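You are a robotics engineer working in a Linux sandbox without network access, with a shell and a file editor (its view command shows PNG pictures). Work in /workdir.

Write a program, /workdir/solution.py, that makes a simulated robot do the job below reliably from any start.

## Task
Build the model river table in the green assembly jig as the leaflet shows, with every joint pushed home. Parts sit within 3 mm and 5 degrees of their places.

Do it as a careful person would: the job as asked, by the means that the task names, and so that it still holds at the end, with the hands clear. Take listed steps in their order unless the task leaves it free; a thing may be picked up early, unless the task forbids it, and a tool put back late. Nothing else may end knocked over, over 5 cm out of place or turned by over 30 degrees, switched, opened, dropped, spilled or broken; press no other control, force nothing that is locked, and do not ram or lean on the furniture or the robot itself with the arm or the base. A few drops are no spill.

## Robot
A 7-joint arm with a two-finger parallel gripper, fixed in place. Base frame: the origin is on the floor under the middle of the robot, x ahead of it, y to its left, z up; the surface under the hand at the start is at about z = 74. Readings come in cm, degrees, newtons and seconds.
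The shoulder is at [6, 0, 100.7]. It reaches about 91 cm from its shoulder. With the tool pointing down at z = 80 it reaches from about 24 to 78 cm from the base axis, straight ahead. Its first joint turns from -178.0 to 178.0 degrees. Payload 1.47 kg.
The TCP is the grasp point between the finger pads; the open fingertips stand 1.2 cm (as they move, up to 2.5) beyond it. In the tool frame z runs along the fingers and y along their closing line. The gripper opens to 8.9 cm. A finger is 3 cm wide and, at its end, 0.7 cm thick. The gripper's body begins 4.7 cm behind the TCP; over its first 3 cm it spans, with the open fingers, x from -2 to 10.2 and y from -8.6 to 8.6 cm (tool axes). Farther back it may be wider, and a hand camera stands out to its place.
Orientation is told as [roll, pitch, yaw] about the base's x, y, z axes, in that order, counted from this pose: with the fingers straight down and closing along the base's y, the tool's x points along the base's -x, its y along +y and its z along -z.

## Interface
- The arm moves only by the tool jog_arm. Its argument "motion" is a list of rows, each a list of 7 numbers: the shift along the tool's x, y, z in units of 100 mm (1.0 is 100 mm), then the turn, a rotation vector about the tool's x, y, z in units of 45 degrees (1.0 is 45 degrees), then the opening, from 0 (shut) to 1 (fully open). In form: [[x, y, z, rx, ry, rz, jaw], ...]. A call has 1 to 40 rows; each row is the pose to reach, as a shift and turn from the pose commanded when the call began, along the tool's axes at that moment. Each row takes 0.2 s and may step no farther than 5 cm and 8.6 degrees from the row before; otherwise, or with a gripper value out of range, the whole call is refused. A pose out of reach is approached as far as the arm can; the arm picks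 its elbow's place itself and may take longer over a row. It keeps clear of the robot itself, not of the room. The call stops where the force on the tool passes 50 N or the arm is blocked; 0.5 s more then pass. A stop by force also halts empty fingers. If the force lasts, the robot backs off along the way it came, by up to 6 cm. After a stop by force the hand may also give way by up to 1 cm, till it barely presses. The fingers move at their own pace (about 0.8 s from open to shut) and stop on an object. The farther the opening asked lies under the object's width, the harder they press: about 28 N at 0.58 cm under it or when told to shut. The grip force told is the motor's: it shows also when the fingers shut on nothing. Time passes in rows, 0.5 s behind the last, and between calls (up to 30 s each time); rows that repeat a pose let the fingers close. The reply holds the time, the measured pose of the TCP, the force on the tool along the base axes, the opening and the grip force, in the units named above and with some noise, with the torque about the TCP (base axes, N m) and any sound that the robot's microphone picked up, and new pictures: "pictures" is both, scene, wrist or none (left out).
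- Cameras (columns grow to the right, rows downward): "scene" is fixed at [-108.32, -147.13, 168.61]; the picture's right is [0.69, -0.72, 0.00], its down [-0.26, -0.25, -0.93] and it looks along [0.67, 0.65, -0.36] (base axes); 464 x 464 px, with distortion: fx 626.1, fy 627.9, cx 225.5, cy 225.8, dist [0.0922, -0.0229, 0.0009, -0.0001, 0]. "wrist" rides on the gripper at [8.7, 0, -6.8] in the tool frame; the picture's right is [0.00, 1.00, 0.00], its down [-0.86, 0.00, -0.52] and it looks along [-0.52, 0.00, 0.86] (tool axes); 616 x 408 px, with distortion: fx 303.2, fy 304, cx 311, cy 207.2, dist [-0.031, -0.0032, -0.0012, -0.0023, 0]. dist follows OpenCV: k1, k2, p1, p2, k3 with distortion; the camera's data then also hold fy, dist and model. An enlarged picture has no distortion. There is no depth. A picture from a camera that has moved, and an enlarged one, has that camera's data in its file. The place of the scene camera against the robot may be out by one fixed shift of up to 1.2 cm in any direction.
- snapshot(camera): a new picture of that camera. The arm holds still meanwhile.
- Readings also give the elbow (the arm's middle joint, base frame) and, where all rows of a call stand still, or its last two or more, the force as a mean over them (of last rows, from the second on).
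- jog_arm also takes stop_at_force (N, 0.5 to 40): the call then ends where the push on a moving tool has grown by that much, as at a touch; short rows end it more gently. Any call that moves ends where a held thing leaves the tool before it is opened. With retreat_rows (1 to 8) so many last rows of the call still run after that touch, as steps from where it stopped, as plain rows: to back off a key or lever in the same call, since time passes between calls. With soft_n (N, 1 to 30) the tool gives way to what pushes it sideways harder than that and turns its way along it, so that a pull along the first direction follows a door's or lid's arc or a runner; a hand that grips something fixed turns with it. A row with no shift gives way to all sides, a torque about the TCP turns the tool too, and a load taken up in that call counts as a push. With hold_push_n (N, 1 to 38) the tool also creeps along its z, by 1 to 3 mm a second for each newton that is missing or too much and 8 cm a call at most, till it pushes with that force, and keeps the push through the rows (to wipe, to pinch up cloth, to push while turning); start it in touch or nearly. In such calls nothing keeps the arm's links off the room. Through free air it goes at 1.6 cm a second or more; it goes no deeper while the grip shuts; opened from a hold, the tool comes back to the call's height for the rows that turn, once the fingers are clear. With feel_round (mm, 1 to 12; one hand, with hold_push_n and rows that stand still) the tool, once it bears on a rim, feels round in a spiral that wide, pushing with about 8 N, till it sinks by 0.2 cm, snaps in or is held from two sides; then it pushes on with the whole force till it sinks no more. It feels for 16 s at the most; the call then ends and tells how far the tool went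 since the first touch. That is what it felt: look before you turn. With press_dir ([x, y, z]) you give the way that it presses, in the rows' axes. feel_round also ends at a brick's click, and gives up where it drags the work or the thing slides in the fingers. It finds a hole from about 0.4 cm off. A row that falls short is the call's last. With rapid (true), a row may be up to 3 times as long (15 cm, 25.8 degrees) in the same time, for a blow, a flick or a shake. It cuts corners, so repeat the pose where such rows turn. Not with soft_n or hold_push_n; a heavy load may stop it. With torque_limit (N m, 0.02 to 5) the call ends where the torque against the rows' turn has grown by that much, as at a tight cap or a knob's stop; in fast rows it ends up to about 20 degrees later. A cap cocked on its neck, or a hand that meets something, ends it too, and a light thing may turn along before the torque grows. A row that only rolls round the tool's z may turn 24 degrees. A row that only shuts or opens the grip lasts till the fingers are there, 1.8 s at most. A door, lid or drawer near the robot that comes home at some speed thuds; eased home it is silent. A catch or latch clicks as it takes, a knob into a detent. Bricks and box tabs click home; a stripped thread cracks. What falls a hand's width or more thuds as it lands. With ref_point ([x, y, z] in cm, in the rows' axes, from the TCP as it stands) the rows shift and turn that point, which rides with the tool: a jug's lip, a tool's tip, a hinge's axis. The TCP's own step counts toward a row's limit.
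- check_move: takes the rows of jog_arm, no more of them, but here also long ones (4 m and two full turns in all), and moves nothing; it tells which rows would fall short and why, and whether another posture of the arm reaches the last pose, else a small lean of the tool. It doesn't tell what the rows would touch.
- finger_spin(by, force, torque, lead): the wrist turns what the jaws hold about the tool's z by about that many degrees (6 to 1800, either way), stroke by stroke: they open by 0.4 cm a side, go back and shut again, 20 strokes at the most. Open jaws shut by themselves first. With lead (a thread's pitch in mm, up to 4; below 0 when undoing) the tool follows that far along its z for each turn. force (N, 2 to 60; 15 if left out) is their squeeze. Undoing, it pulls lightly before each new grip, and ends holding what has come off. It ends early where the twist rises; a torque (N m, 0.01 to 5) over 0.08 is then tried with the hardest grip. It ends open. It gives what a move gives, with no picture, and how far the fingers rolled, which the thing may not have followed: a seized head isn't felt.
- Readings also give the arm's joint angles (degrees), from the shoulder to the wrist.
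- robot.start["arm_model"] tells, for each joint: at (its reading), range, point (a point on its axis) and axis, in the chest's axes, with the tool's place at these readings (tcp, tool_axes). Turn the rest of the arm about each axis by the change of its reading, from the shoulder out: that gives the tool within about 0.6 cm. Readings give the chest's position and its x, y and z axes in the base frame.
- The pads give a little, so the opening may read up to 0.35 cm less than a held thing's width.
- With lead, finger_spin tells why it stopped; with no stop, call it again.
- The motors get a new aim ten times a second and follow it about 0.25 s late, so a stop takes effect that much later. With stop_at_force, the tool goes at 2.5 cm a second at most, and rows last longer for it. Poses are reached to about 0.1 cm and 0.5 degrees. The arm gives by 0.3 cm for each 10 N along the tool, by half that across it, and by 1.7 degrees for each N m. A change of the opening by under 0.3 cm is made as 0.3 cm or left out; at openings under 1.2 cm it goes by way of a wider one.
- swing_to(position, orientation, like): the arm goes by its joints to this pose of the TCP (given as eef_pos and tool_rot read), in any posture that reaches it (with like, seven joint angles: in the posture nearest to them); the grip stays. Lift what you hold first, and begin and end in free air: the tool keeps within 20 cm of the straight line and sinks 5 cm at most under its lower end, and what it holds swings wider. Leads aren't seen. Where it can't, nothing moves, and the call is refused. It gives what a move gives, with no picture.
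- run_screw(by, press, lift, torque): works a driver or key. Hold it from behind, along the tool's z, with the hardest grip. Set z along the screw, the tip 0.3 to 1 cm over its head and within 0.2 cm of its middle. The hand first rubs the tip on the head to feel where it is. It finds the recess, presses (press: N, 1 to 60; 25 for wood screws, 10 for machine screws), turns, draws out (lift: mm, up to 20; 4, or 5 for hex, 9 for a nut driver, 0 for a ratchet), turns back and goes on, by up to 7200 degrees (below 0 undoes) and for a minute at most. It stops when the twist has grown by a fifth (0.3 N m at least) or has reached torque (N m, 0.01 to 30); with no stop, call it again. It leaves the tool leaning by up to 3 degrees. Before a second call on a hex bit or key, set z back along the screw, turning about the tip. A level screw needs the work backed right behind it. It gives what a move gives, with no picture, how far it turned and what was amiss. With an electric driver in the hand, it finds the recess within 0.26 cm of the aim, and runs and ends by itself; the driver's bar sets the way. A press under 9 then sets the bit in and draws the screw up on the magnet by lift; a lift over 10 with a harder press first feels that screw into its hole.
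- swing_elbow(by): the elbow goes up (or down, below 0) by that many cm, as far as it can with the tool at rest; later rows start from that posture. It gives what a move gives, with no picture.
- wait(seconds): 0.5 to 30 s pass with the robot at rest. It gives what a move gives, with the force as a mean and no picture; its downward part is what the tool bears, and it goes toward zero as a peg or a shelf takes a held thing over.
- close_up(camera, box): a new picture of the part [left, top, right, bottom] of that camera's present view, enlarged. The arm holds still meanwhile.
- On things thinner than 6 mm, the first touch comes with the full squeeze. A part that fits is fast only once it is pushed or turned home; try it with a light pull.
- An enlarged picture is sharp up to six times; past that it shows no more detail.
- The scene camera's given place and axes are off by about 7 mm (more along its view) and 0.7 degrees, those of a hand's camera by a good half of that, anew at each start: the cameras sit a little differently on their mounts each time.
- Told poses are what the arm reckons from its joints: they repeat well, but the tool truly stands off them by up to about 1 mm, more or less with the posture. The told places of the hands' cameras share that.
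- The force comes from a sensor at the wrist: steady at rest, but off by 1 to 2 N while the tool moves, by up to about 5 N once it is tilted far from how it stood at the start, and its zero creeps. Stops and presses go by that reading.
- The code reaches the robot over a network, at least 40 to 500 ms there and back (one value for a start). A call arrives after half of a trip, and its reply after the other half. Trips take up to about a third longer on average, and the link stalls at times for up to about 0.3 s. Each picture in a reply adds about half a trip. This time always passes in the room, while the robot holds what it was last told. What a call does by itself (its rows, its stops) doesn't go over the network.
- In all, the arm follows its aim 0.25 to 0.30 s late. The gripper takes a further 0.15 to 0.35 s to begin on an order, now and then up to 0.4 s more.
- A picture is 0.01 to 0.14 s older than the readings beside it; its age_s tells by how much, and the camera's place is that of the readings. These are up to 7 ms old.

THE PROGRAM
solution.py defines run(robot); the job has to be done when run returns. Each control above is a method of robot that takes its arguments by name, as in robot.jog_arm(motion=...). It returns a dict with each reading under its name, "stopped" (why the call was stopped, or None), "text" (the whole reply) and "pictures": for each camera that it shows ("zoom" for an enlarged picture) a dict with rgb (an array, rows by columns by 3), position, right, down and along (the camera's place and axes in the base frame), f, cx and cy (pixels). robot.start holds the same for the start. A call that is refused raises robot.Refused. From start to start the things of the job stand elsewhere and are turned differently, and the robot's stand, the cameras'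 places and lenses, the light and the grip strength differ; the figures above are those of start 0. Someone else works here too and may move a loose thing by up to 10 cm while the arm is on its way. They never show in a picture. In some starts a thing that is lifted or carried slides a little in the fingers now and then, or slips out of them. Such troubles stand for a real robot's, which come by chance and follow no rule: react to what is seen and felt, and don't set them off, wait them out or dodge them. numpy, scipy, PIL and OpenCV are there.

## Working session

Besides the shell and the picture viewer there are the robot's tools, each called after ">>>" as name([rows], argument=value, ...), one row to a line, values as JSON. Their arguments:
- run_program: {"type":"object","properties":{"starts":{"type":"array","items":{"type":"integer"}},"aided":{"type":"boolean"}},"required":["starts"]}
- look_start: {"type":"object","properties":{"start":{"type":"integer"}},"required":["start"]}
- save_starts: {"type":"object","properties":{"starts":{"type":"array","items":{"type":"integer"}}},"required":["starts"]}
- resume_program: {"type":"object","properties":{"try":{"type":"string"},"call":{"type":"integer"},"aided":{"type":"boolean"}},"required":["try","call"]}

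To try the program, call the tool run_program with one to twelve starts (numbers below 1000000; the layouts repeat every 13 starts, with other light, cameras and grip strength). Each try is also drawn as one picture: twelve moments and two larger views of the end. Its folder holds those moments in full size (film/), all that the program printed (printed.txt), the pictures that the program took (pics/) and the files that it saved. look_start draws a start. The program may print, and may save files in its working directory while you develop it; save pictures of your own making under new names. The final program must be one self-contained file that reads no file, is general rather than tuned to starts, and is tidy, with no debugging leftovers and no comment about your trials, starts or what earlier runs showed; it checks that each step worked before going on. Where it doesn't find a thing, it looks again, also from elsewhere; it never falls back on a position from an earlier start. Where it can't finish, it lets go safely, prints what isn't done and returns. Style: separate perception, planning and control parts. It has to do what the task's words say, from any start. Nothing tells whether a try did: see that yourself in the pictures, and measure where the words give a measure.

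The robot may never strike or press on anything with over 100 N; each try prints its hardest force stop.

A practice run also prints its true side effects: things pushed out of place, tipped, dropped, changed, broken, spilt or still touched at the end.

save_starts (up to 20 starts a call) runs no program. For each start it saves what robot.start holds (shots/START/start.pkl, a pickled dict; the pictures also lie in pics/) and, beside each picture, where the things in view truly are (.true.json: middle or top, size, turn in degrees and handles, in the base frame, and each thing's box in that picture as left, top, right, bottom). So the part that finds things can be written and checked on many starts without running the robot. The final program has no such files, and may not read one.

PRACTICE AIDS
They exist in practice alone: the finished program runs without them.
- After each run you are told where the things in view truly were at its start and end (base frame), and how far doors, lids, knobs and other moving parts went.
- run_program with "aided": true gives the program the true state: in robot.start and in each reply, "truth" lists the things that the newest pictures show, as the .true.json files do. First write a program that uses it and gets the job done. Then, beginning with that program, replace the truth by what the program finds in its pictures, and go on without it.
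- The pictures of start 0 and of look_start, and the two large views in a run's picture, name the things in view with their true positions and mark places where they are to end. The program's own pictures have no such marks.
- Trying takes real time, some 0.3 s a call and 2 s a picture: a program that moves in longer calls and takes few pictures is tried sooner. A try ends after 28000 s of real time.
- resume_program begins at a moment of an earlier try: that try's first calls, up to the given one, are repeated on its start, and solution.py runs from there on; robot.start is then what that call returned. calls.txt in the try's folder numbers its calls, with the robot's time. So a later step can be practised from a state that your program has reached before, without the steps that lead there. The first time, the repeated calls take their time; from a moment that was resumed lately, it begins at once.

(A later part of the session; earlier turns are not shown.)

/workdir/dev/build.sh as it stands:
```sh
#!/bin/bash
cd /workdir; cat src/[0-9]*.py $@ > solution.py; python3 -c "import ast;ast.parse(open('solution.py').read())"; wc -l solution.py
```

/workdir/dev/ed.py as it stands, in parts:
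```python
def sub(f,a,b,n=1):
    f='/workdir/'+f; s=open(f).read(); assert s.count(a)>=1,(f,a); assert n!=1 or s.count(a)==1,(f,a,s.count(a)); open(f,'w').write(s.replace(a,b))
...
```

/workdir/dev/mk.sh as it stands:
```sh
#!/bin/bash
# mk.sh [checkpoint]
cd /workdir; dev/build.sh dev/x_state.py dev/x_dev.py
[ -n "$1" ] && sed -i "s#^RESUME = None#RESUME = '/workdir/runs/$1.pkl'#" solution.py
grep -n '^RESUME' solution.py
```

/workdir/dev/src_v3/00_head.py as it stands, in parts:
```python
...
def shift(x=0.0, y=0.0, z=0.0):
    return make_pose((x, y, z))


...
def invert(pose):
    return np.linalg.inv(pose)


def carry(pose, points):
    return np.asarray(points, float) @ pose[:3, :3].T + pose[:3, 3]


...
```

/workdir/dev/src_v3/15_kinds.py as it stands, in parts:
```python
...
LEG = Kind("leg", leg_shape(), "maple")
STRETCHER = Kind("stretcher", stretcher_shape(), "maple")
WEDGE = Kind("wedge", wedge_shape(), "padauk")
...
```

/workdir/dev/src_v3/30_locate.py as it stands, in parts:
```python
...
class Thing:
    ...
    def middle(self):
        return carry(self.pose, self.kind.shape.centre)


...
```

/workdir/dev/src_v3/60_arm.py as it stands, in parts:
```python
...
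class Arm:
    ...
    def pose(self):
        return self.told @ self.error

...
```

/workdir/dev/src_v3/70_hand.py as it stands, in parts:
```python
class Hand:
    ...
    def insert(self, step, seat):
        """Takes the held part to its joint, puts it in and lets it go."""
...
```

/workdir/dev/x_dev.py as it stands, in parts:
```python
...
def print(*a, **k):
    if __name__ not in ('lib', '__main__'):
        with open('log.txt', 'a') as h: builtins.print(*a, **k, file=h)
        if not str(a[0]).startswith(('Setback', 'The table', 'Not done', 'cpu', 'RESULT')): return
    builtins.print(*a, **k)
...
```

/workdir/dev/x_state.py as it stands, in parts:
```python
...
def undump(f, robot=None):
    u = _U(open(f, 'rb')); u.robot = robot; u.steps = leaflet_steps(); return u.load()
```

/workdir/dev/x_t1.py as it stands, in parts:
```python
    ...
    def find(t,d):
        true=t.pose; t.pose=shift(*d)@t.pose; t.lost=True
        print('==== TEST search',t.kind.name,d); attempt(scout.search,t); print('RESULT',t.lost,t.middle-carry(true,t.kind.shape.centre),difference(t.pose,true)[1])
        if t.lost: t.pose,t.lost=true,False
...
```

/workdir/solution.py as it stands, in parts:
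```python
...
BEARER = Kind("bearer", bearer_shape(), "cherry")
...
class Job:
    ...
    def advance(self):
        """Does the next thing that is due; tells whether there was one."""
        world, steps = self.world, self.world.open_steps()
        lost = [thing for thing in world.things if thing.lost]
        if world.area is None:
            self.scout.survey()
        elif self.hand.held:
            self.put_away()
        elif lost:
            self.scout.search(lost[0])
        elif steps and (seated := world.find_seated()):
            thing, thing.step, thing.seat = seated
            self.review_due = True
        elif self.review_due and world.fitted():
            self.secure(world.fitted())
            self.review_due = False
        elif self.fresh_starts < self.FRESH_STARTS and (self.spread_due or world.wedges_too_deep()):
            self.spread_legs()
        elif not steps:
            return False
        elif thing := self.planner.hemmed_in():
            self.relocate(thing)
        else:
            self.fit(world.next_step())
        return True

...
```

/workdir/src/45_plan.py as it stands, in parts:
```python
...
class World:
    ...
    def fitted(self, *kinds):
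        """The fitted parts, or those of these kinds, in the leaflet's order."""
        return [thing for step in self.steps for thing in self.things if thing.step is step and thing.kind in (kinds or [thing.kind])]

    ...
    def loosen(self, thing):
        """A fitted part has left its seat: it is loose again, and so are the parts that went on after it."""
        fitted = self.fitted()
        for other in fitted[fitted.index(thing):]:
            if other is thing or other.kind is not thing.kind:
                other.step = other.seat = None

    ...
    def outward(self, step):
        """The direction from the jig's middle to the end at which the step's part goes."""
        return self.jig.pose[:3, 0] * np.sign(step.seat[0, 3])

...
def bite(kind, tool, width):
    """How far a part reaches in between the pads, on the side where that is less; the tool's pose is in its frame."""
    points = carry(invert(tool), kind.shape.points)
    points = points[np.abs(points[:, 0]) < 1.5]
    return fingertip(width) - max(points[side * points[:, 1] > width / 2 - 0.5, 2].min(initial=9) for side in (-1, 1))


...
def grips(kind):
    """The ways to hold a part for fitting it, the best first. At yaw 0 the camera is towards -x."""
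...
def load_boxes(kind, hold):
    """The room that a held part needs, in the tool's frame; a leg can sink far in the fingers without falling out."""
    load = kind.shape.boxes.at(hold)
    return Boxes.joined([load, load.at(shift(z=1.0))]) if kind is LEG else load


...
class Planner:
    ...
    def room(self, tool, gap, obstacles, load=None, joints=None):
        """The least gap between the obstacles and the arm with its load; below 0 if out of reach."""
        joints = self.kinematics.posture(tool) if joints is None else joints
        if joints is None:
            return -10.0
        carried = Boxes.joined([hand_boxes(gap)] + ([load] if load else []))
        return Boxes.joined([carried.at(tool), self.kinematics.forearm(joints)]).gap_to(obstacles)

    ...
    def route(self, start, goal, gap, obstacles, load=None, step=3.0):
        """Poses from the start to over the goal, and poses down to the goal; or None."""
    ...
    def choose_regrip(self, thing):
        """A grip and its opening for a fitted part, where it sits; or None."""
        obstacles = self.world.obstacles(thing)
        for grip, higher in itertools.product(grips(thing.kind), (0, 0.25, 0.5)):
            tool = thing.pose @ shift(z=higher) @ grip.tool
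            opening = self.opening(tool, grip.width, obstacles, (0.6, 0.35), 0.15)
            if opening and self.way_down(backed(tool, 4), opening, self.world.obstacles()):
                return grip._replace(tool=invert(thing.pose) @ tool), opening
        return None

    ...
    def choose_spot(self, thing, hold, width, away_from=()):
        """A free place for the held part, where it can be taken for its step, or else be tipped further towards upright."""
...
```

```bash
cd /workdir; cat > /tmp/e2.py <<'E'
import sys; sys.path.insert(0,'dev')
from ed import sub, between
f='src/45_plan.py'
sub(f,'''where it sits; or None."""
        obstacles = self.world.obstacles(thing)
        for grip, higher in itertools.product(grips(thing.kind), (0, 0.25, 0.5)):
            tool = thing.pose @ shift(z=higher) @ grip.tool
''','''where it sits; or None. A wedge is taken well clear of its leg."""
        obstacles, offset = self.world.obstacles(thing), (thing.middle - carry(thing.seat, thing.kind.shape.centre)) * (1, 1, 0)
        if thing.kind is WEDGE:
            offset += 0.35 * self.world.outward(thing.step) + (0, 0, 0.15)
        for grip in grips(thing.kind):
            tool = shift(*offset) @ thing.seat @ grip.tool
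''')
sub(f,"(0.6, 0.35), 0.15)","(0.6, 0.35))")
E
python3 /tmp/e2.py; cd dev; cat > regrip_t.py <<'E'
from lib import *
import re
def log(*a): pass
for r in sys.argv[1:]:
    T=open(f'/workdir/runs/{r}/log.txt').read()
    c=re.findall(r'\[c(\d+)\]',T[:T.find('==== step 8')])[-1]
    j=undump(f'/workdir/runs/{r}/c{int(c):04d}.pkl')
    w,pl=j.world,j.planner
    out=[]
    for th in w.fitted(WEDGE)+w.fitted(LEG,STRETCHER):
        ch=pl.choose_regrip(th)
        out.append(ch and '%.1f/%.1f r%.2f b%.2f'%(ch[0].cost,ch[1],pl.room(th.pose@ch[0].tool,ch[1],w.obstacles(th)),bite(th.kind,ch[0].tool,ch[0].width)))
        if th.kind is WEDGE and ch:
            hold=invert(ch[0].tool); pose=th.pose; w.loosen(th); th.pose=shift(z=5)@pose
            spot=pl.choose_spot(th,hold,0.7)
            out.append(None if spot is None else '(%.0f up%.1f)'%(np.linalg.norm(spot[:2,3]-w.jig.middle[:2]),spot[2,2]))
            out.append(bool(pl.route(th.pose@ch[0].tool,shift(z=2)@spot@ch[0].tool,0.7,w.obstacles(th),load_boxes(WEDGE,hold))))
            th.pose=spot
    print(r[4:],out,flush=True)
E
R=($(cd ../runs; ls -d 043_*)); export OMP_NUM_THREADS=1; (timeout 100 python3 regrip_t.py ${R[@]:0:6} >/tmp/a.txt 2>&1 & timeout 100 python3 regrip_t.py ${R[@]:6} > /tmp/b.txt 2>&1; wait); cat /tmp/a.txt /tmp/b.txt
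```

```text
start62 ['0.0/1.9 r0.39 b1.53', '(28 up1.0)', True, '0.0/1.9 r0.53 b1.50', '(20 up1.0)', True, '0.0/2.4 r0.62 b4.26', '0.0/2.4 r0.58 b4.30', '0.0/3.6 r2.04 b1.59']
start63 ['0.0/1.9 r0.31 b1.57', '(45 up1.0)', True, '0.0/1.9 r0.48 b1.49', '(19 up1.0)', True, '0.0/2.4 r0.55 b4.25', '0.0/2.4 r0.57 b4.25', '0.0/3.6 r2.06 b1.57']
start74 ['0.0/1.9 r0.50 b1.04', '(18 up1.0)', True, '0.0/1.9 r0.46 b1.42', '(19 up1.0)', True, '0.0/2.4 r0.53 b4.31', '0.0/2.4 r0.54 b4.27', '0.0/3.6 r2.04 b1.62']
start75 ['0.0/1.9 r0.29 b1.61', '(28 up1.0)', True, '0.0/1.9 r0.47 b1.39', '(20 up1.0)', True, '0.0/2.4 r0.59 b4.24', '0.0/2.4 r0.57 b4.28', '0.0/3.6 r2.08 b1.57']
start76 ['0.0/1.9 r0.36 b1.58', '(45 up1.0)', True, '0.0/1.9 r0.39 b1.51', '(19 up1.0)', True, '0.0/2.4 r0.55 b4.29', '0.0/2.4 r0.59 b4.23', '0.0/3.6 r2.08 b1.57']
start77 ['0.0/1.9 r0.37 b1.61', '(21 up1.0)', True, '0.0/1.9 r0.46 b1.53', '(16 up1.0)', True, '0.0/2.4 r0.58 b4.28', '0.0/2.4 r0.58 b4.29', '0.0/3.6 r2.03 b1.60']
start78 ['0.0/1.9 r0.33 b1.55', '(27 up1.0)', True, '0.0/1.9 r0.46 b1.38', '(17 up1.0)', True, '0.0/2.4 r0.55 b4.30', '0.0/2.4 r0.55 b4.30', '0.0/3.6 r2.02 b1.61']
start79 ['0.0/1.9 r0.40 b1.59', '(27 up1.0)', True, '0.0/1.9 r0.49 b1.47', '(38 up1.0)', True, '0.0/2.4 r0.57 b4.28', '0.0/2.4 r0.56 b4.29', '0.0/3.6 r2.03 b1.60']
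start80 ['0.0/1.9 r0.42 b1.50', '(26 up1.0)', True, '0.0/1.9 r0.43 b1.49', '(20 up1.0)', True, '0.0/2.4 r0.58 b4.29', '0.0/2.4 r0.59 b4.30', '0.0/3.6 r2.03 b1.61']
start81 ['0.0/1.9 r0.31 b1.60', '(27 up1.0)', True, '0.0/1.9 r0.52 b1.29', '(20 up1.0)', True, '0.0/2.4 r0.58 b4.31', '0.0/2.4 r0.55 b4.31', '0.0/3.6 r2.01 b1.62']
start82 ['0.0/1.9 r0.38 b1.59', '(27 up1.0)', True, '0.0/1.9 r0.53 b1.45', '(23 up1.0)', True, '0.0/2.4 r0.58 b4.29', '0.0/2.4 r0.59 b4.29', '0.0/3.6 r2.02 b1.60']
start83 ['0.0/1.9 r0.49 b1.39', '(22 up1.0)', True, '0.0/1.9 r0.49 b1.32', '(21 up1.0)', True, '0.0/2.4 r0.53 b4.31', '0.0/2.4 r0.62 b4.24', '0.0/3.6 r2.00 b1.62']
```

```bash
cd /workdir; dev/mk.sh 043_start81/c0732; python3 - <<'E'
s=open('/workdir/solution.py').read()
s=s.replace("        elif not steps:\n            return False","        elif not steps or steps[0].kind is BEARER:\n            return False")
open('/workdir/solution.py','w').write(s)
E
grep -n "steps\[0\].kind is BEARER" solution.py
```

```text
2713 solution.py
2700:RESUME = '/workdir/runs/043_start81/c0732.pkl'
2537:        elif not steps or steps[0].kind is BEARER:
```

>>> resume_program(try="043_start81", call=732)

```text
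start 81: the program ran to its end; ended at 1688 s after 410 calls; force stops 0; side effects: none; picture: runs/045_start81/film.png
truly, at the start (base frame, cm): table foot middle [59.3, 19.5, 75.3], turned -41.0 degrees; table leg middle [67.5, 18.6, 80.5], turned -42.0 degrees; tusk wedge middle [75.2, 11.7, 77.4], turned -42.0 degrees; top bearer middle [70.7, -1.4, 75.6], turned 32.0 degrees; walnut top half middle [33.5, 41.2, 74.8], turned -135.0 degrees; table foot middle [31.4, 17.8, 75.3], turned 83.0 degrees; table leg middle [71.2, 15.2, 80.5], turned -42.0 degrees; tusk wedge middle [78.5, 8.8, 77.4], turned -42.0 degrees; top bearer middle [85.3, 1.2, 75.6], turned 125.0 degrees; walnut top half middle [19.0, 60.7, 74.8], turned 46.0 degrees; foot rail middle [43.6, 20.0, 75.0], turned 135.0 degrees; slotted stretcher middle [47.0, 4.0, 75.1], turned 146.0 degrees; resin river middle [27.0, 52.4, 74.8], turned 49.0 degrees; slotted block middle [73.1, 13.6, 75.0], turned -42.0 degrees; leaflet middle [69.3, 46.7, 87.3], turned -46.0 degrees
truly, at the end (base frame, cm): table foot middle [41.1, 37.9, 76.2], turned 135.0 degrees; table leg middle [41.0, 37.9, 81.9], turned 135.0 degrees; tusk wedge middle [40.2, 38.7, 82.2], turned -45.0 degrees; top bearer middle [70.7, -1.4, 75.6], turned 32.0 degrees; walnut top half middle [31.0, 42.5, 74.8], turned -135.0 degrees; table foot middle [54.6, 24.4, 76.2], turned 135.0 degrees; table leg middle [54.6, 24.5, 81.9], turned 135.0 degrees; tusk wedge middle [55.4, 23.7, 82.4], turned 135.0 degrees; top bearer middle [85.3, 1.2, 75.6], turned 125.0 degrees; walnut top half middle [19.0, 60.7, 74.8], turned 46.0 degrees; foot rail middle [47.8, 31.2, 76.4], turned 135.0 degrees; slotted stretcher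 middle [47.8, 31.2, 81.6], turned 135.0 degrees; resin river middle [27.0, 52.4, 74.8], turned 49.0 degrees
The table is built, and every part was seen in its seat.
cpu 42 MB 346
```

```bash
cd /workdir; cut -c1-170 runs/045_start81/log.txt | grep -v '^stopped\|^trim\|^slot\|^wedge over\|inspect foot'
```

```text
==== redo wedge t 1070.1
at grip wedge 0.0 1.9 True [ 0.01 -0.08 -0.05  0.03  0.03 -0.06] 0.83 0.63 [-0.01 -0.02 -0.01 -0.07  0.17 -0.05]
shut 0.68 0.7 22.5 [0.1, 0.3, 0.3]
[k1] hold [ 0.01 -0.02  0.01 -0.01  0.01  0.06] 0.59 0.42
spot [  53.5     5.     74.     -0.     -0.   -164.89]
[k2] hold [ 0.   -0.    0.01 -0.04 -0.1   0.01] 0.9 0.86
==== redo wedge t 1103.1
at grip wedge 0.0 1.9 True [ 0.04 -0.04 -0.03  0.11  0.06  0.14] 0.91 0.82 [ 0.02 -0.05  0.04  0.14  0.37  0.61]
shut 0.68 0.7 22.7 [0.0, 0.3, 0.3]
[k3] hold [-0.02 -0.06 -0.01  0.14 -0.02  0.24] 0.82 0.78
spot [ 31.   20.   74.    0.    0.  -47.2]
[k4] hold [-0.   -0.   -0.    0.    0.01 -0.01] 0.94 0.92
==== redo leg t 1142.6
at grip leg 0.0 2.4 True [-0.02  0.02  0.08  0.17  0.13 -0.16] 0.82 0.57 [-0.13 -0.02 -0.01  0.1   0.39 -0.24]
shut 1.2 1.2 22.8 [-0.1, 0.5, 0.5]
[k5] hold [ 0.01  0.01 -0.01  0.12 -0.    0.14] 0.88 0.67
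spread [  9.56   0.03   1.28  -0.05   0.22 -89.92] [-1.7, 2.3, 2.0]
==== redo leg t 1168.5
at grip leg 0.0 2.4 True [ 0.01 -0.    0.02  0.07  0.21 -0.06] 0.8 0.46 [-0.05  0.01  0.01  0.26  0.08 -0.15]
shut 1.2 1.2 22.9 [-0.2, 0.3, 0.1]
[k6] hold [-0.02 -0.01 -0.02 -0.06  0.03  0.06] 0.81 0.46
spread [ -9.65   0.03   1.28   0.11  -0.14 -89.91] [1.4, -0.7, 0.2]
==== redo stretcher t 1193.2
at grip stretcher 0.0 3.6 True [-0.   -0.04 -0.    0.02 -0.07 -0.15] 0.87 0.79 [ 0.02 -0.02 -0.1   0.05  0.47  0.05]
shut 2.4 2.4 22.6 [-0.2, 0.1, 0.3]
[k7] hold [-0.03 -0.04  0.    0.02 -0.   -0.13] 0.95 0.67
spread [  -0.07    0.05    5.58   -0.34    0.22 -179.88] [0.6, -0.5, 2.6]
[c837]
[k11] inspect leg [0.04 0.04 0.01 0.01 0.13 0.24] 0.67 0.5 226.0 0.01
[k12] inspect leg [-0.1   0.02  0.03 -0.03  0.13 -0.04] 0.62 0.5 221.8 0.01
[k13] inspect stretcher [-0.05  0.02  0.03  1.13  0.03  0.17] 0.75 0.59 258.8 0.02
[c869]
==== step 6 wedge t 1260.0
[k14] sight wedge [-0.    0.01 -0.   -0.01 -0.    1.31] 0.93 0.57
at grip wedge 0.0 2.3 True [ 0.02 -0.    0.   -0.03 -0.17  0.03] 0.94 0.78 [ 0.07 -0.02 -0.04 -0.08 -0.32  0.4 ]
shut 0.68 0.7 22.6 [0.0, 0.1, 0.3]
[k15] hold [-0.   -0.    0.01  0.01 -0.01  0.01] 0.93 0.92
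[k16] hold [-0.   -0.    0.    0.   -0.01  0.01] 0.93 0.92
wedge down False [  10.44    0.1     5.54   -4.91    0.11 -179.65] [-0.3, 0.1, 0.6]
[k17] hold [-0.    0.    0.   -0.01 -0.01 -0.01] 0.93 0.92
wedge down True [  10.45    0.24    5.26   -4.93    0.09 -179.64] [-0.2, -0.4, 0.0]
doubt wedge [ 0.17 -0.19  0.39  0.34  0.3   0.27] 0.63 0.34 26.0 [0.03 0.04 0.03 0.89 0.83 1.1 ]
[k18] inspect wedge [-0.14  0.19  0.44 -0.44  0.09  0.42] 0.68 0.51 50.8 0.03
[c948]
[k22] inspect leg [0.02 0.07 0.01 0.01 0.2  0.21] 0.62 0.43 254.8 0.01
[k23] inspect leg [-0.1   0.02  0.02  0.04 -0.07 -0.12] 0.73 0.51 151.0 0.01
[k24] inspect stretcher [-0.09  0.05  0.03  0.2   0.07  0.44] 0.69 0.44 231.0 0.02
doubt wedge [ 0.06 -0.1   0.43  1.09  0.68  0.93] 0.78 0.64 31.9 [0.02 0.03 0.02 0.81 0.62 0.98]
[k25] inspect wedge [-0.1   0.2   0.43 -0.15 -0.47  1.53] 0.75 0.6 55.0 0.02
[c992]
==== step 7 wedge t 1459.2
[k26] sight wedge [-0.14  0.01 -0.01  0.   -0.01 -0.01] 0.91 0.6
at grip wedge 0.0 2.3 True [-0.01 -0.01 -0.02  0.05  0.03 -0.18] 0.97 0.82 [ 0.04 -0.   -0.04 -0.05 -0.26 -0.02]
shut 0.72 0.7 23.1 [-0.2, 0.0, 0.3]
[k27] hold [-0.02 -0.02 -0.    0.04 -0.03  0.05] 0.8 0.6
[k28] hold [-0.01  0.    0.    0.   -0.02 -0.  ] 0.92 0.92
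wedge down False [-10.51  -0.05   7.75   0.04  -3.4    0.34] [0.1, -0.1, 0.4]
[k29] hold [-0.    0.    0.   -0.   -0.02 -0.  ] 0.95 0.92
wedge down False [-10.6   -0.04   5.55   0.44  -3.32   0.35] [-0.1, 0.2, 0.5]
[k30] hold [-0.   -0.    0.    0.   -0.02  0.  ] 0.94 0.92
wedge down True [-10.66   0.01   5.26  -0.26  -3.45   0.43] [-0.1, 0.2, 0.2]
[k31] inspect wedge [-0.02 -0.1   0.04 -0.1  -0.31  0.57] 0.55 0.37 23.9 0.04
[c1059]
[k35] inspect leg [ 0.02  0.06  0.01 -0.08  0.16  0.02] 0.67 0.5 221.0 0.01
[k36] inspect leg [-0.08  0.01  0.03 -0.03  0.39 -0.04] 0.66 0.46 219.2 0.01
[k37] inspect stretcher [-0.04  0.07  0.03  0.55  0.01  0.24] 0.71 0.51 239.6 0.01
doubt wedge [ 0.06 -0.09  0.34  0.48  1.71  1.57] 0.68 0.36 20.0 [0.02 0.03 0.02 0.91 0.9  1.16]
[k38] inspect wedge [-0.2   0.12  0.35 -0.66 -2.97 -0.51] 0.85 0.68 42.7 0.02
[k39] inspect wedge [-0.04 -0.02 -0.03  0.04 -0.11  0.9 ] 0.75 0.44 19.4 0.02
pressed 0.35 -0.11 [-0.1, -0.2, 3.2]
[k40] inspect wedge [-0.17  0.09  0.16 -0.63 -3.02 -0.35] 0.64 0.43 24.9 0.04
pressed 0.17 0.01 [-0.1, 0.0, 2.8]
[k41] inspect wedge [-0.16  0.08  0.08 -0.93 -3.05 -0.16] 0.62 0.4 24.3 0.04
[c1138]
The table is built, and every part was seen in its seat.
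cpu 42 MB 346
```

```bash
cd /workdir; cat dev/build.sh; cat src/00_head.py src/20_vision.py
```

```text
#!/bin/bash
cd /workdir; cat src/[0-9]*.py $@ > solution.py; python3 -c "import ast;ast.parse(open('solution.py').read())"; wc -l solution.py
"""Builds the model river table in the green jig, in the order of the leaflet.

Lengths are in cm, angles in degrees, forces in N; a pose is a 4 x 4 matrix.
Parts: geometry, models, perception, planning, control, and the job itself.
"""
import collections
import copy
import itertools
from dataclasses import dataclass
from typing import NamedTuple

import cv2
import numpy as np
from scipy import ndimage
from scipy.interpolate import CubicSpline
from scipy.optimize import least_squares
from scipy.spatial import ConvexHull
from scipy.spatial.transform import Rotation


class Trouble(Exception):
    """A step did not work out."""
    weight = 1                  # how many setbacks it counts for


class Impasse(Trouble):
    """A step did not work out, and is not likely to at another try."""
    weight = 4


# ======================================================================================
# Geometry
# ======================================================================================

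def make_pose(position=(0, 0, 0), rotation=None):
    pose = np.eye(4)
    pose[:3, 3] = position
    if rotation is not None:
        pose[:3, :3] = rotation
    return pose


def shift(x=0.0, y=0.0, z=0.0):
    return make_pose((x, y, z))


def turn(x=0.0, y=0.0, z=0.0):
    """The pose turned by this rotation vector."""
    return make_pose(rotation=cv2.Rodrigues(np.radians([x, y, z], dtype=float))[0])


def invert(pose):
    return np.linalg.inv(pose)


def carry(pose, points):
    return np.asarray(points, float) @ pose[:3, :3].T + pose[:3, 3]


def rotation_vector(pose):
    return Rotation.from_matrix(pose[:3, :3]).as_rotvec(degrees=True)


def twist_of(pose):
    """Shift and rotation vector of a pose, as six numbers."""
    return np.r_[pose[:3, 3], rotation_vector(pose)]


def pose_of(twist):
    return shift(*twist[:3]) @ turn(*twist[3:])


def difference(first, second):
    """Distance and angle between two poses."""
    twist = twist_of(invert(first) @ second)
    return np.linalg.norm(twist[:3]), np.linalg.norm(twist[3:])


def between(first, second, step, angle_step=7.5):
    """Evenly spaced poses after the first, up to the second."""
    twist = twist_of(invert(first) @ second)
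    count = int(max(1, np.ceil(np.linalg.norm(twist[:3]) / step - 1e-6), np.ceil(np.linalg.norm(twist[3:]) / angle_step)))
    return [first @ pose_of(twist * k / count) for k in range(1, count + 1)]


def heading(vector):
    return np.degrees(np.arctan2(vector[1], vector[0]))


def wrap(angle):
    return (angle + 180.0) % 360.0 - 180.0


def unit(vectors):
    return vectors / (np.linalg.norm(vectors, axis=-1, keepdims=True) + 1e-12)


def box_corners(low, high):
    return np.array(list(itertools.product(*zip(low, high))), float)


class Boxes:
    """A set of oriented boxes."""

    def __init__(self, centres, axes, halves):
        self.centres = np.reshape(centres, (-1, 3))
        self.axes = np.reshape(axes, (-1, 3, 3))
        self.halves = np.reshape(halves, (-1, 3))

    @classmethod
    def spanning(cls, spans):
        """Upright boxes, each given by two opposite corners."""
        spans = np.reshape(np.array(spans, float), (-1, 2, 3))
        return cls(spans.mean(1), np.tile(np.eye(3), (len(spans), 1, 1)), np.abs(spans[:, 1] - spans[:, 0]) / 2)

    @classmethod
    def joined(cls, sets):
        sets = list(sets) or [cls.spanning([])]
        return cls(*(np.concatenate([getattr(s, name) for s in sets]) for name in ("centres", "axes", "halves")))

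    def at(self, pose):
        return Boxes(carry(pose, self.centres), pose[:3, :3] @ self.axes, self.halves)

    def grown(self, margin):
        return Boxes(self.centres, self.axes, self.halves + margin)

    def corners(self):
        signs = box_corners((-1, -1, -1), (1, 1, 1))
        return (self.centres[:, None] + np.einsum("nij,nkj->nki", self.axes, signs * self.halves[:, None])).reshape(-1, 3)

    def gap_to(self, other, far=6.0):
        """The least gap between the two sets along a separating axis; below 0 they overlap."""
        apart = other.centres[None] - self.centres[:, None]
        radii = np.linalg.norm(self.halves, axis=1)[:, None] + np.linalg.norm(other.halves, axis=1)
        i, j = np.nonzero(np.linalg.norm(apart, axis=2) - radii < far)
        if not len(i):
            return far
        a, b = self.axes[i].transpose(0, 2, 1), other.axes[j].transpose(0, 2, 1)
        crossed = np.cross(a[:, :, None], b[:, None]).reshape(-1, 9, 3)
        axes = np.concatenate([a, b, unit(crossed)], axis=1)
        reach = (np.abs(axes @ self.axes[i]) @ self.halves[i][:, :, None]
                 + np.abs(axes @ other.axes[j]) @ other.halves[j][:, :, None])
        gaps = (np.abs(axes @ apart[i, j][:, :, None]) - reach)[..., 0]
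        gaps[:, 6:][np.linalg.norm(crossed, axis=2) < 1e-3] = -np.inf
        return min(far, gaps.max(1).min())

    def first_hit(self, eye, rays):
        """After how many of its lengths each ray from the eye meets a box."""
        hit = np.full(len(rays), np.inf)
        for centre, axes, half in zip(self.centres, self.axes, self.halves):
            start, ray = (eye - centre) @ axes, rays @ axes + 1e-9
            first, second = (-half - start) / ray, (half - start) / ray
            enter, leave = np.minimum(first, second).max(1), np.maximum(first, second).min(1)
            hit = np.where((enter < leave) & (enter > 0), np.minimum(hit, enter), hit)
        return hit

    def hide(self, eye, points):
        """Which of the points lie behind or in a box, seen from the eye."""
        return self.first_hit(eye, points - eye) < 1


# ======================================================================================
# Perception
# ======================================================================================

def told_pose(picture):
    u, _, vt = np.linalg.svd(np.c_[picture["right"], picture["down"], picture["along"]])
    return make_pose(picture["position"], u @ vt)


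class Shot:
    """One picture of the hand camera. `told` is the tool's reported pose, `mount` the camera's on the tool."""

    def __init__(self, picture, mount, jacobian, gap, enlarged):
        self.told, self.mount, self.jacobian, self.gap = told_pose(picture) @ invert(mount), mount, jacobian, gap
        self.tool = self.pose = self.fingers = None
        self.rgb = np.asarray(picture["rgb"])
        self.focal = np.array([picture["f"], picture.get("fy", picture["f"])], float)
        self.middle = np.array([picture["cx"], picture["cy"]], float)
        self.distortion = list(picture.get("dist", ()))
        self.enlarged = enlarged
        self._blurred = {}

    def place(self, mount_error, zero_errors):
        """Works out where the tool and the camera truly were, from the errors of the mount and of the joints' zeros."""
        self.tool = self.told @ pose_of(self.jacobian @ zero_errors)
        self.pose = self.tool @ self.mount @ mount_error
        self.fingers = finger_boxes(self.gap).grown(0.08).at(self.tool)
        return self

    @property
    def eye(self):
        return self.pose[:3, 3]

    def project(self, points):
        """Pixel coordinates and depths of points."""
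        local = (points - self.eye) @ self.pose[:3, :3]
        depth = np.maximum(local[..., 2], 1e-3)
        x, y = np.clip(local[..., 0] / depth, -1.6, 1.6), np.clip(local[..., 1] / depth, -1.6, 1.6)
        if self.distortion:
            k1, k2, p1, p2, k3 = self.distortion
            r2 = x * x + y * y
            gain = 1 + r2 * (k1 + r2 * (k2 + r2 * k3))
            x, y = (x * gain + 2 * p1 * x * y + p2 * (r2 + 2 * x * x),
                    y * gain + p1 * (r2 + 2 * y * y) + 2 * p2 * x * y)
        return np.stack([x, y], axis=-1) * self.focal + self.middle, depth

    def covers(self, pixels, border=3):
        height, width = self.rgb.shape[:2]
        return ((pixels > border) & (pixels < [width - 1 - border, height - 1 - border])).all(-1)

    def sees(self, points):
        seen = self.covers(self.project(points)[0])
        seen[seen] = ~self.fingers.hide(self.eye, points[seen])
        return seen

    def depths(self, boxes):
        """For each pixel, the depth at which the boxes are met."""
        height, width = self.rgb.shape[:2]
        pixels = np.stack(np.meshgrid(np.arange(0.5, width, 2), np.arange(0.5, height, 2)), axis=-1)
        flat = cv2.undistortPoints(((pixels - self.middle) / self.focal).reshape(-1, 1, 2), np.eye(3), np.array(self.distortion or [0.0] * 5))
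        hits = boxes.first_hit(self.eye, np.c_[flat[:, 0], np.ones(len(flat))] @ self.pose[:3, :3].T)
        return cv2.resize(np.minimum(hits, 1e3).reshape(pixels.shape[:2]).astype(np.float32), (width, height), interpolation=cv2.INTER_NEAREST)

    def log_image(self, blur):
        blur = round(blur * 2) / 2
        if blur not in self._blurred:
            self._blurred[blur] = cv2.GaussianBlur(np.log(self.rgb.astype(np.float32) + 25), (0, 0), blur)
        return self._blurred[blur]

    def colours(self):
        """Log of red over green, of blue over green, and of green."""
        logs = np.log(cv2.GaussianBlur(self.rgb.astype(np.float32), (0, 0), 0.8) + 4)
        return np.dstack([logs[..., 0] - logs[..., 1], logs[..., 2] - logs[..., 1], logs[..., 1]])


def sample(image, pixels):
    """Bilinear values of an image at an array of pixel coordinates."""
    grid = pixels.reshape(len(pixels), -1, 2).astype(np.float32)
    values = cv2.remap(image, grid, None, cv2.INTER_LINEAR, borderMode=cv2.BORDER_REPLICATE)
    return values.reshape(pixels.shape[:-1] + image.shape[2:])


class EdgeMatches(NamedTuple):
    """For each model edge point, the nearest steps in the picture across that edge."""
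    points: np.ndarray
    offsets: np.ndarray         # cm, at the point's distance
    strengths: np.ndarray       # 0 to 1
    slopes: np.ndarray          # change of the offset with the six numbers of the pose
    pixel: np.ndarray           # cm per pixel


def match_edges(shape, pose, about, shot, visible, reach):
    points, tangents = shape.points[visible], shape.tangents[visible]
    pixels, depth = shot.project(carry(pose, points))
    ahead = shot.project(carry(pose, points + 0.01 * tangents))[0] - pixels
    pixel = depth / shot.focal[0]
    along = unit(ahead)
    across = along[:, ::-1] * [1, -1]
    step = np.maximum(0.7, reach / pixel / 16)
    image = shot.log_image(max(1.0, 0.8 * np.median(step)))
    grid = (pixels[:, None, None] + step[:, None, None, None]
            * (np.arange(-18, 19)[:, None, None] * across[:, None, None] + 1.5 * np.arange(-2, 3)[:, None] * along[:, None, None]))
    values = sample(image, grid)
    profile = values.mean(2)
    rise = np.linalg.norm(profile[:, 2:] - profile[:, :-2], axis=2)
    drift = np.linalg.norm(values[:, 1:-1, 4] - values[:, 1:-1, 0], axis=2) / 3
    before, here, after = rise[:, :-2], rise[:, 1:-1], rise[:, 2:]
    contrast = np.maximum(here - 1.5 * drift[:, 1:-1] - 0.012, 0)
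    strength = contrast / (contrast + 0.05) * (here >= before) * (here > after) * shot.covers(grid[:, 2:-2, 2], 1)
    place = np.arange(-16, 17) + np.clip(0.5 * (after - before) / (2 * here - before - after + 1e-9), -0.5, 0.5)
    best = np.argsort(-strength, axis=1)[:, :5]
    slopes = np.empty((len(points), 6))
    for k, nudge in enumerate(np.eye(6) * 0.01):
        moved = shot.project(carry(pose @ about @ pose_of(nudge) @ invert(about), points))[0]
        slopes[:, k] = ((moved - pixels) * across).sum(1) * pixel / 0.01
    usable = np.linalg.norm(ahead, axis=1) * pixel > 0.003
    offsets = np.take_along_axis(place, best, 1) * (step * pixel)[:, None]
    return EdgeMatches(points[usable], offsets[usable], np.take_along_axis(strength, best, 1)[usable],
                       slopes[usable], pixel[usable])


@dataclass
class Fit:
    pose: np.ndarray
    support: float = 0.0        # the share of the visible edges that the pictures show
    weakest: float = 0.0        # the same for the edges that fix the pose's worst backed direction
    seen: float = 0.0           # cm of visible edge
    spread: np.ndarray = None   # standard deviations of the six numbers of the pose

    @property
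    def sound(self):
        return self.support > 0.45 and self.weakest > 0.16

    @property
    def merit(self):
        return self.support + self.weakest


def in_sight(eye, points, occluders):
    """Which of the points none of the (shape, pose) pairs hides from the eye."""
    visible = np.ones(len(points), bool)
    for shape, pose in occluders:
        back = invert(pose)
        visible[visible] = ~shape.hide(carry(back, eye), carry(back, points[visible]))
    return visible


def visible_edges(shape, pose, shot, occluders):
    points = carry(pose, shape.points)
    visible = shot.sees(points)
    visible[visible] = in_sight(shot.eye, points[visible], [(shape, pose)] + list(occluders))
    return visible


def align(matches, trust, prior, strayed, starts, widths):
    """The change of pose that lays most edge points on a step in the picture, and its certainty."""
    changes = np.array(starts)
    for width in widths:
        errors = matches.offsets - (changes @ matches.slopes.T)[..., None]
        likely = matches.strengths * np.exp(-0.5 * errors ** 2 / (width ** 2 + (0.6 * matches.pixel[:, None]) ** 2))
        total = likely.sum(2) + 0.15
        normals = (matches.slopes.T * (trust * (1 - 0.15 / total))[:, None]) @ matches.slopes + prior
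        pulls = (trust * (likely * errors).sum(2) / total) @ matches.slopes - (strayed + changes) @ prior
        changes = changes + np.linalg.solve(normals, pulls[..., None])[..., 0]
    merits = (np.log(total) @ (trust * (width ** 2 + (0.6 * matches.pixel) ** 2))
              - 0.5 * np.einsum("ki,ij,kj->k", strayed + changes, prior, strayed + changes))
    return changes[merits.argmax()], normals[merits.argmax()]


def fit_pose(shape, guess, shots, leeway, reach, occluders=(), about=None, start=None):
    """Lays the shape's edges on those of the pictures.

    `leeway` gives how far each of the six numbers of the pose may be off, in the frame `about`
    (by default at the shape's centre); `reach` how far an edge may lie from where the search starts.
    """
    about = shift(*shape.centre) if about is None else about
    pose, prior = guess if start is None else start, np.diag(1 / np.square(leeway))
    reaches = [reach]
    while reaches[-1] > 0.2:
        reaches.append(max(0.2, reaches[-1] / 2.5))
    for level in reaches + [0.08]:
        found = []
        for shot in shots:
            visible = visible_edges(shape, pose, shot, occluders)
            if visible.sum() >= 8:
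                found.append(match_edges(shape, pose, about, shot, visible, level))
        if not sum(len(matches.pixel) for matches in found):
            return Fit(guess, spread=np.array(leeway, float))
        matches = EdgeMatches(*(np.concatenate(column) for column in zip(*found)))
        strayed = twist_of(invert(guess @ about) @ pose @ about)
        trust = shape.spacing / (0.035 ** 2 + (0.6 * matches.pixel) ** 2)
        change, normal = align(matches, trust, prior, strayed, [np.zeros(6)], np.geomspace(0.6 * level, 0.15 * level, 12))
        if level == reaches[-1]:
            variances, directions = np.linalg.eigh(np.linalg.inv(matches.slopes.T @ matches.slopes / len(trust) / 0.04 ** 2 + prior))
            starts = change + RESTARTS @ (directions * np.sqrt(variances)).T
            change, normal = align(matches, trust, prior, strayed, starts, np.geomspace(0.03, 0.012, 8))
        pose = pose @ about @ pose_of(change) @ invert(about)
    close = np.abs(matches.offsets - (matches.slopes @ change)[:, None]) < np.maximum(0.03, 0.9 * matches.pixel[:, None])
    shown = np.minimum((matches.strengths * close).max(1) / 0.4, 1)
    expected, confirmed = ((matches.slopes.T * (trust * weight)) @ matches.slopes + prior for weight in (1.0, shown))
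    weakest = np.linalg.eigvals(np.linalg.solve(expected, confirmed)).real.min()
    return Fit(pose, shown.mean(), weakest, len(trust) * shape.spacing, np.sqrt(np.diag(np.linalg.inv(normal))))


RESTARTS = np.r_[np.zeros((1, 6)), 1.3 * np.eye(6), -1.3 * np.eye(6), 0.7 * np.random.default_rng(0).normal(size=(12, 6))]
```

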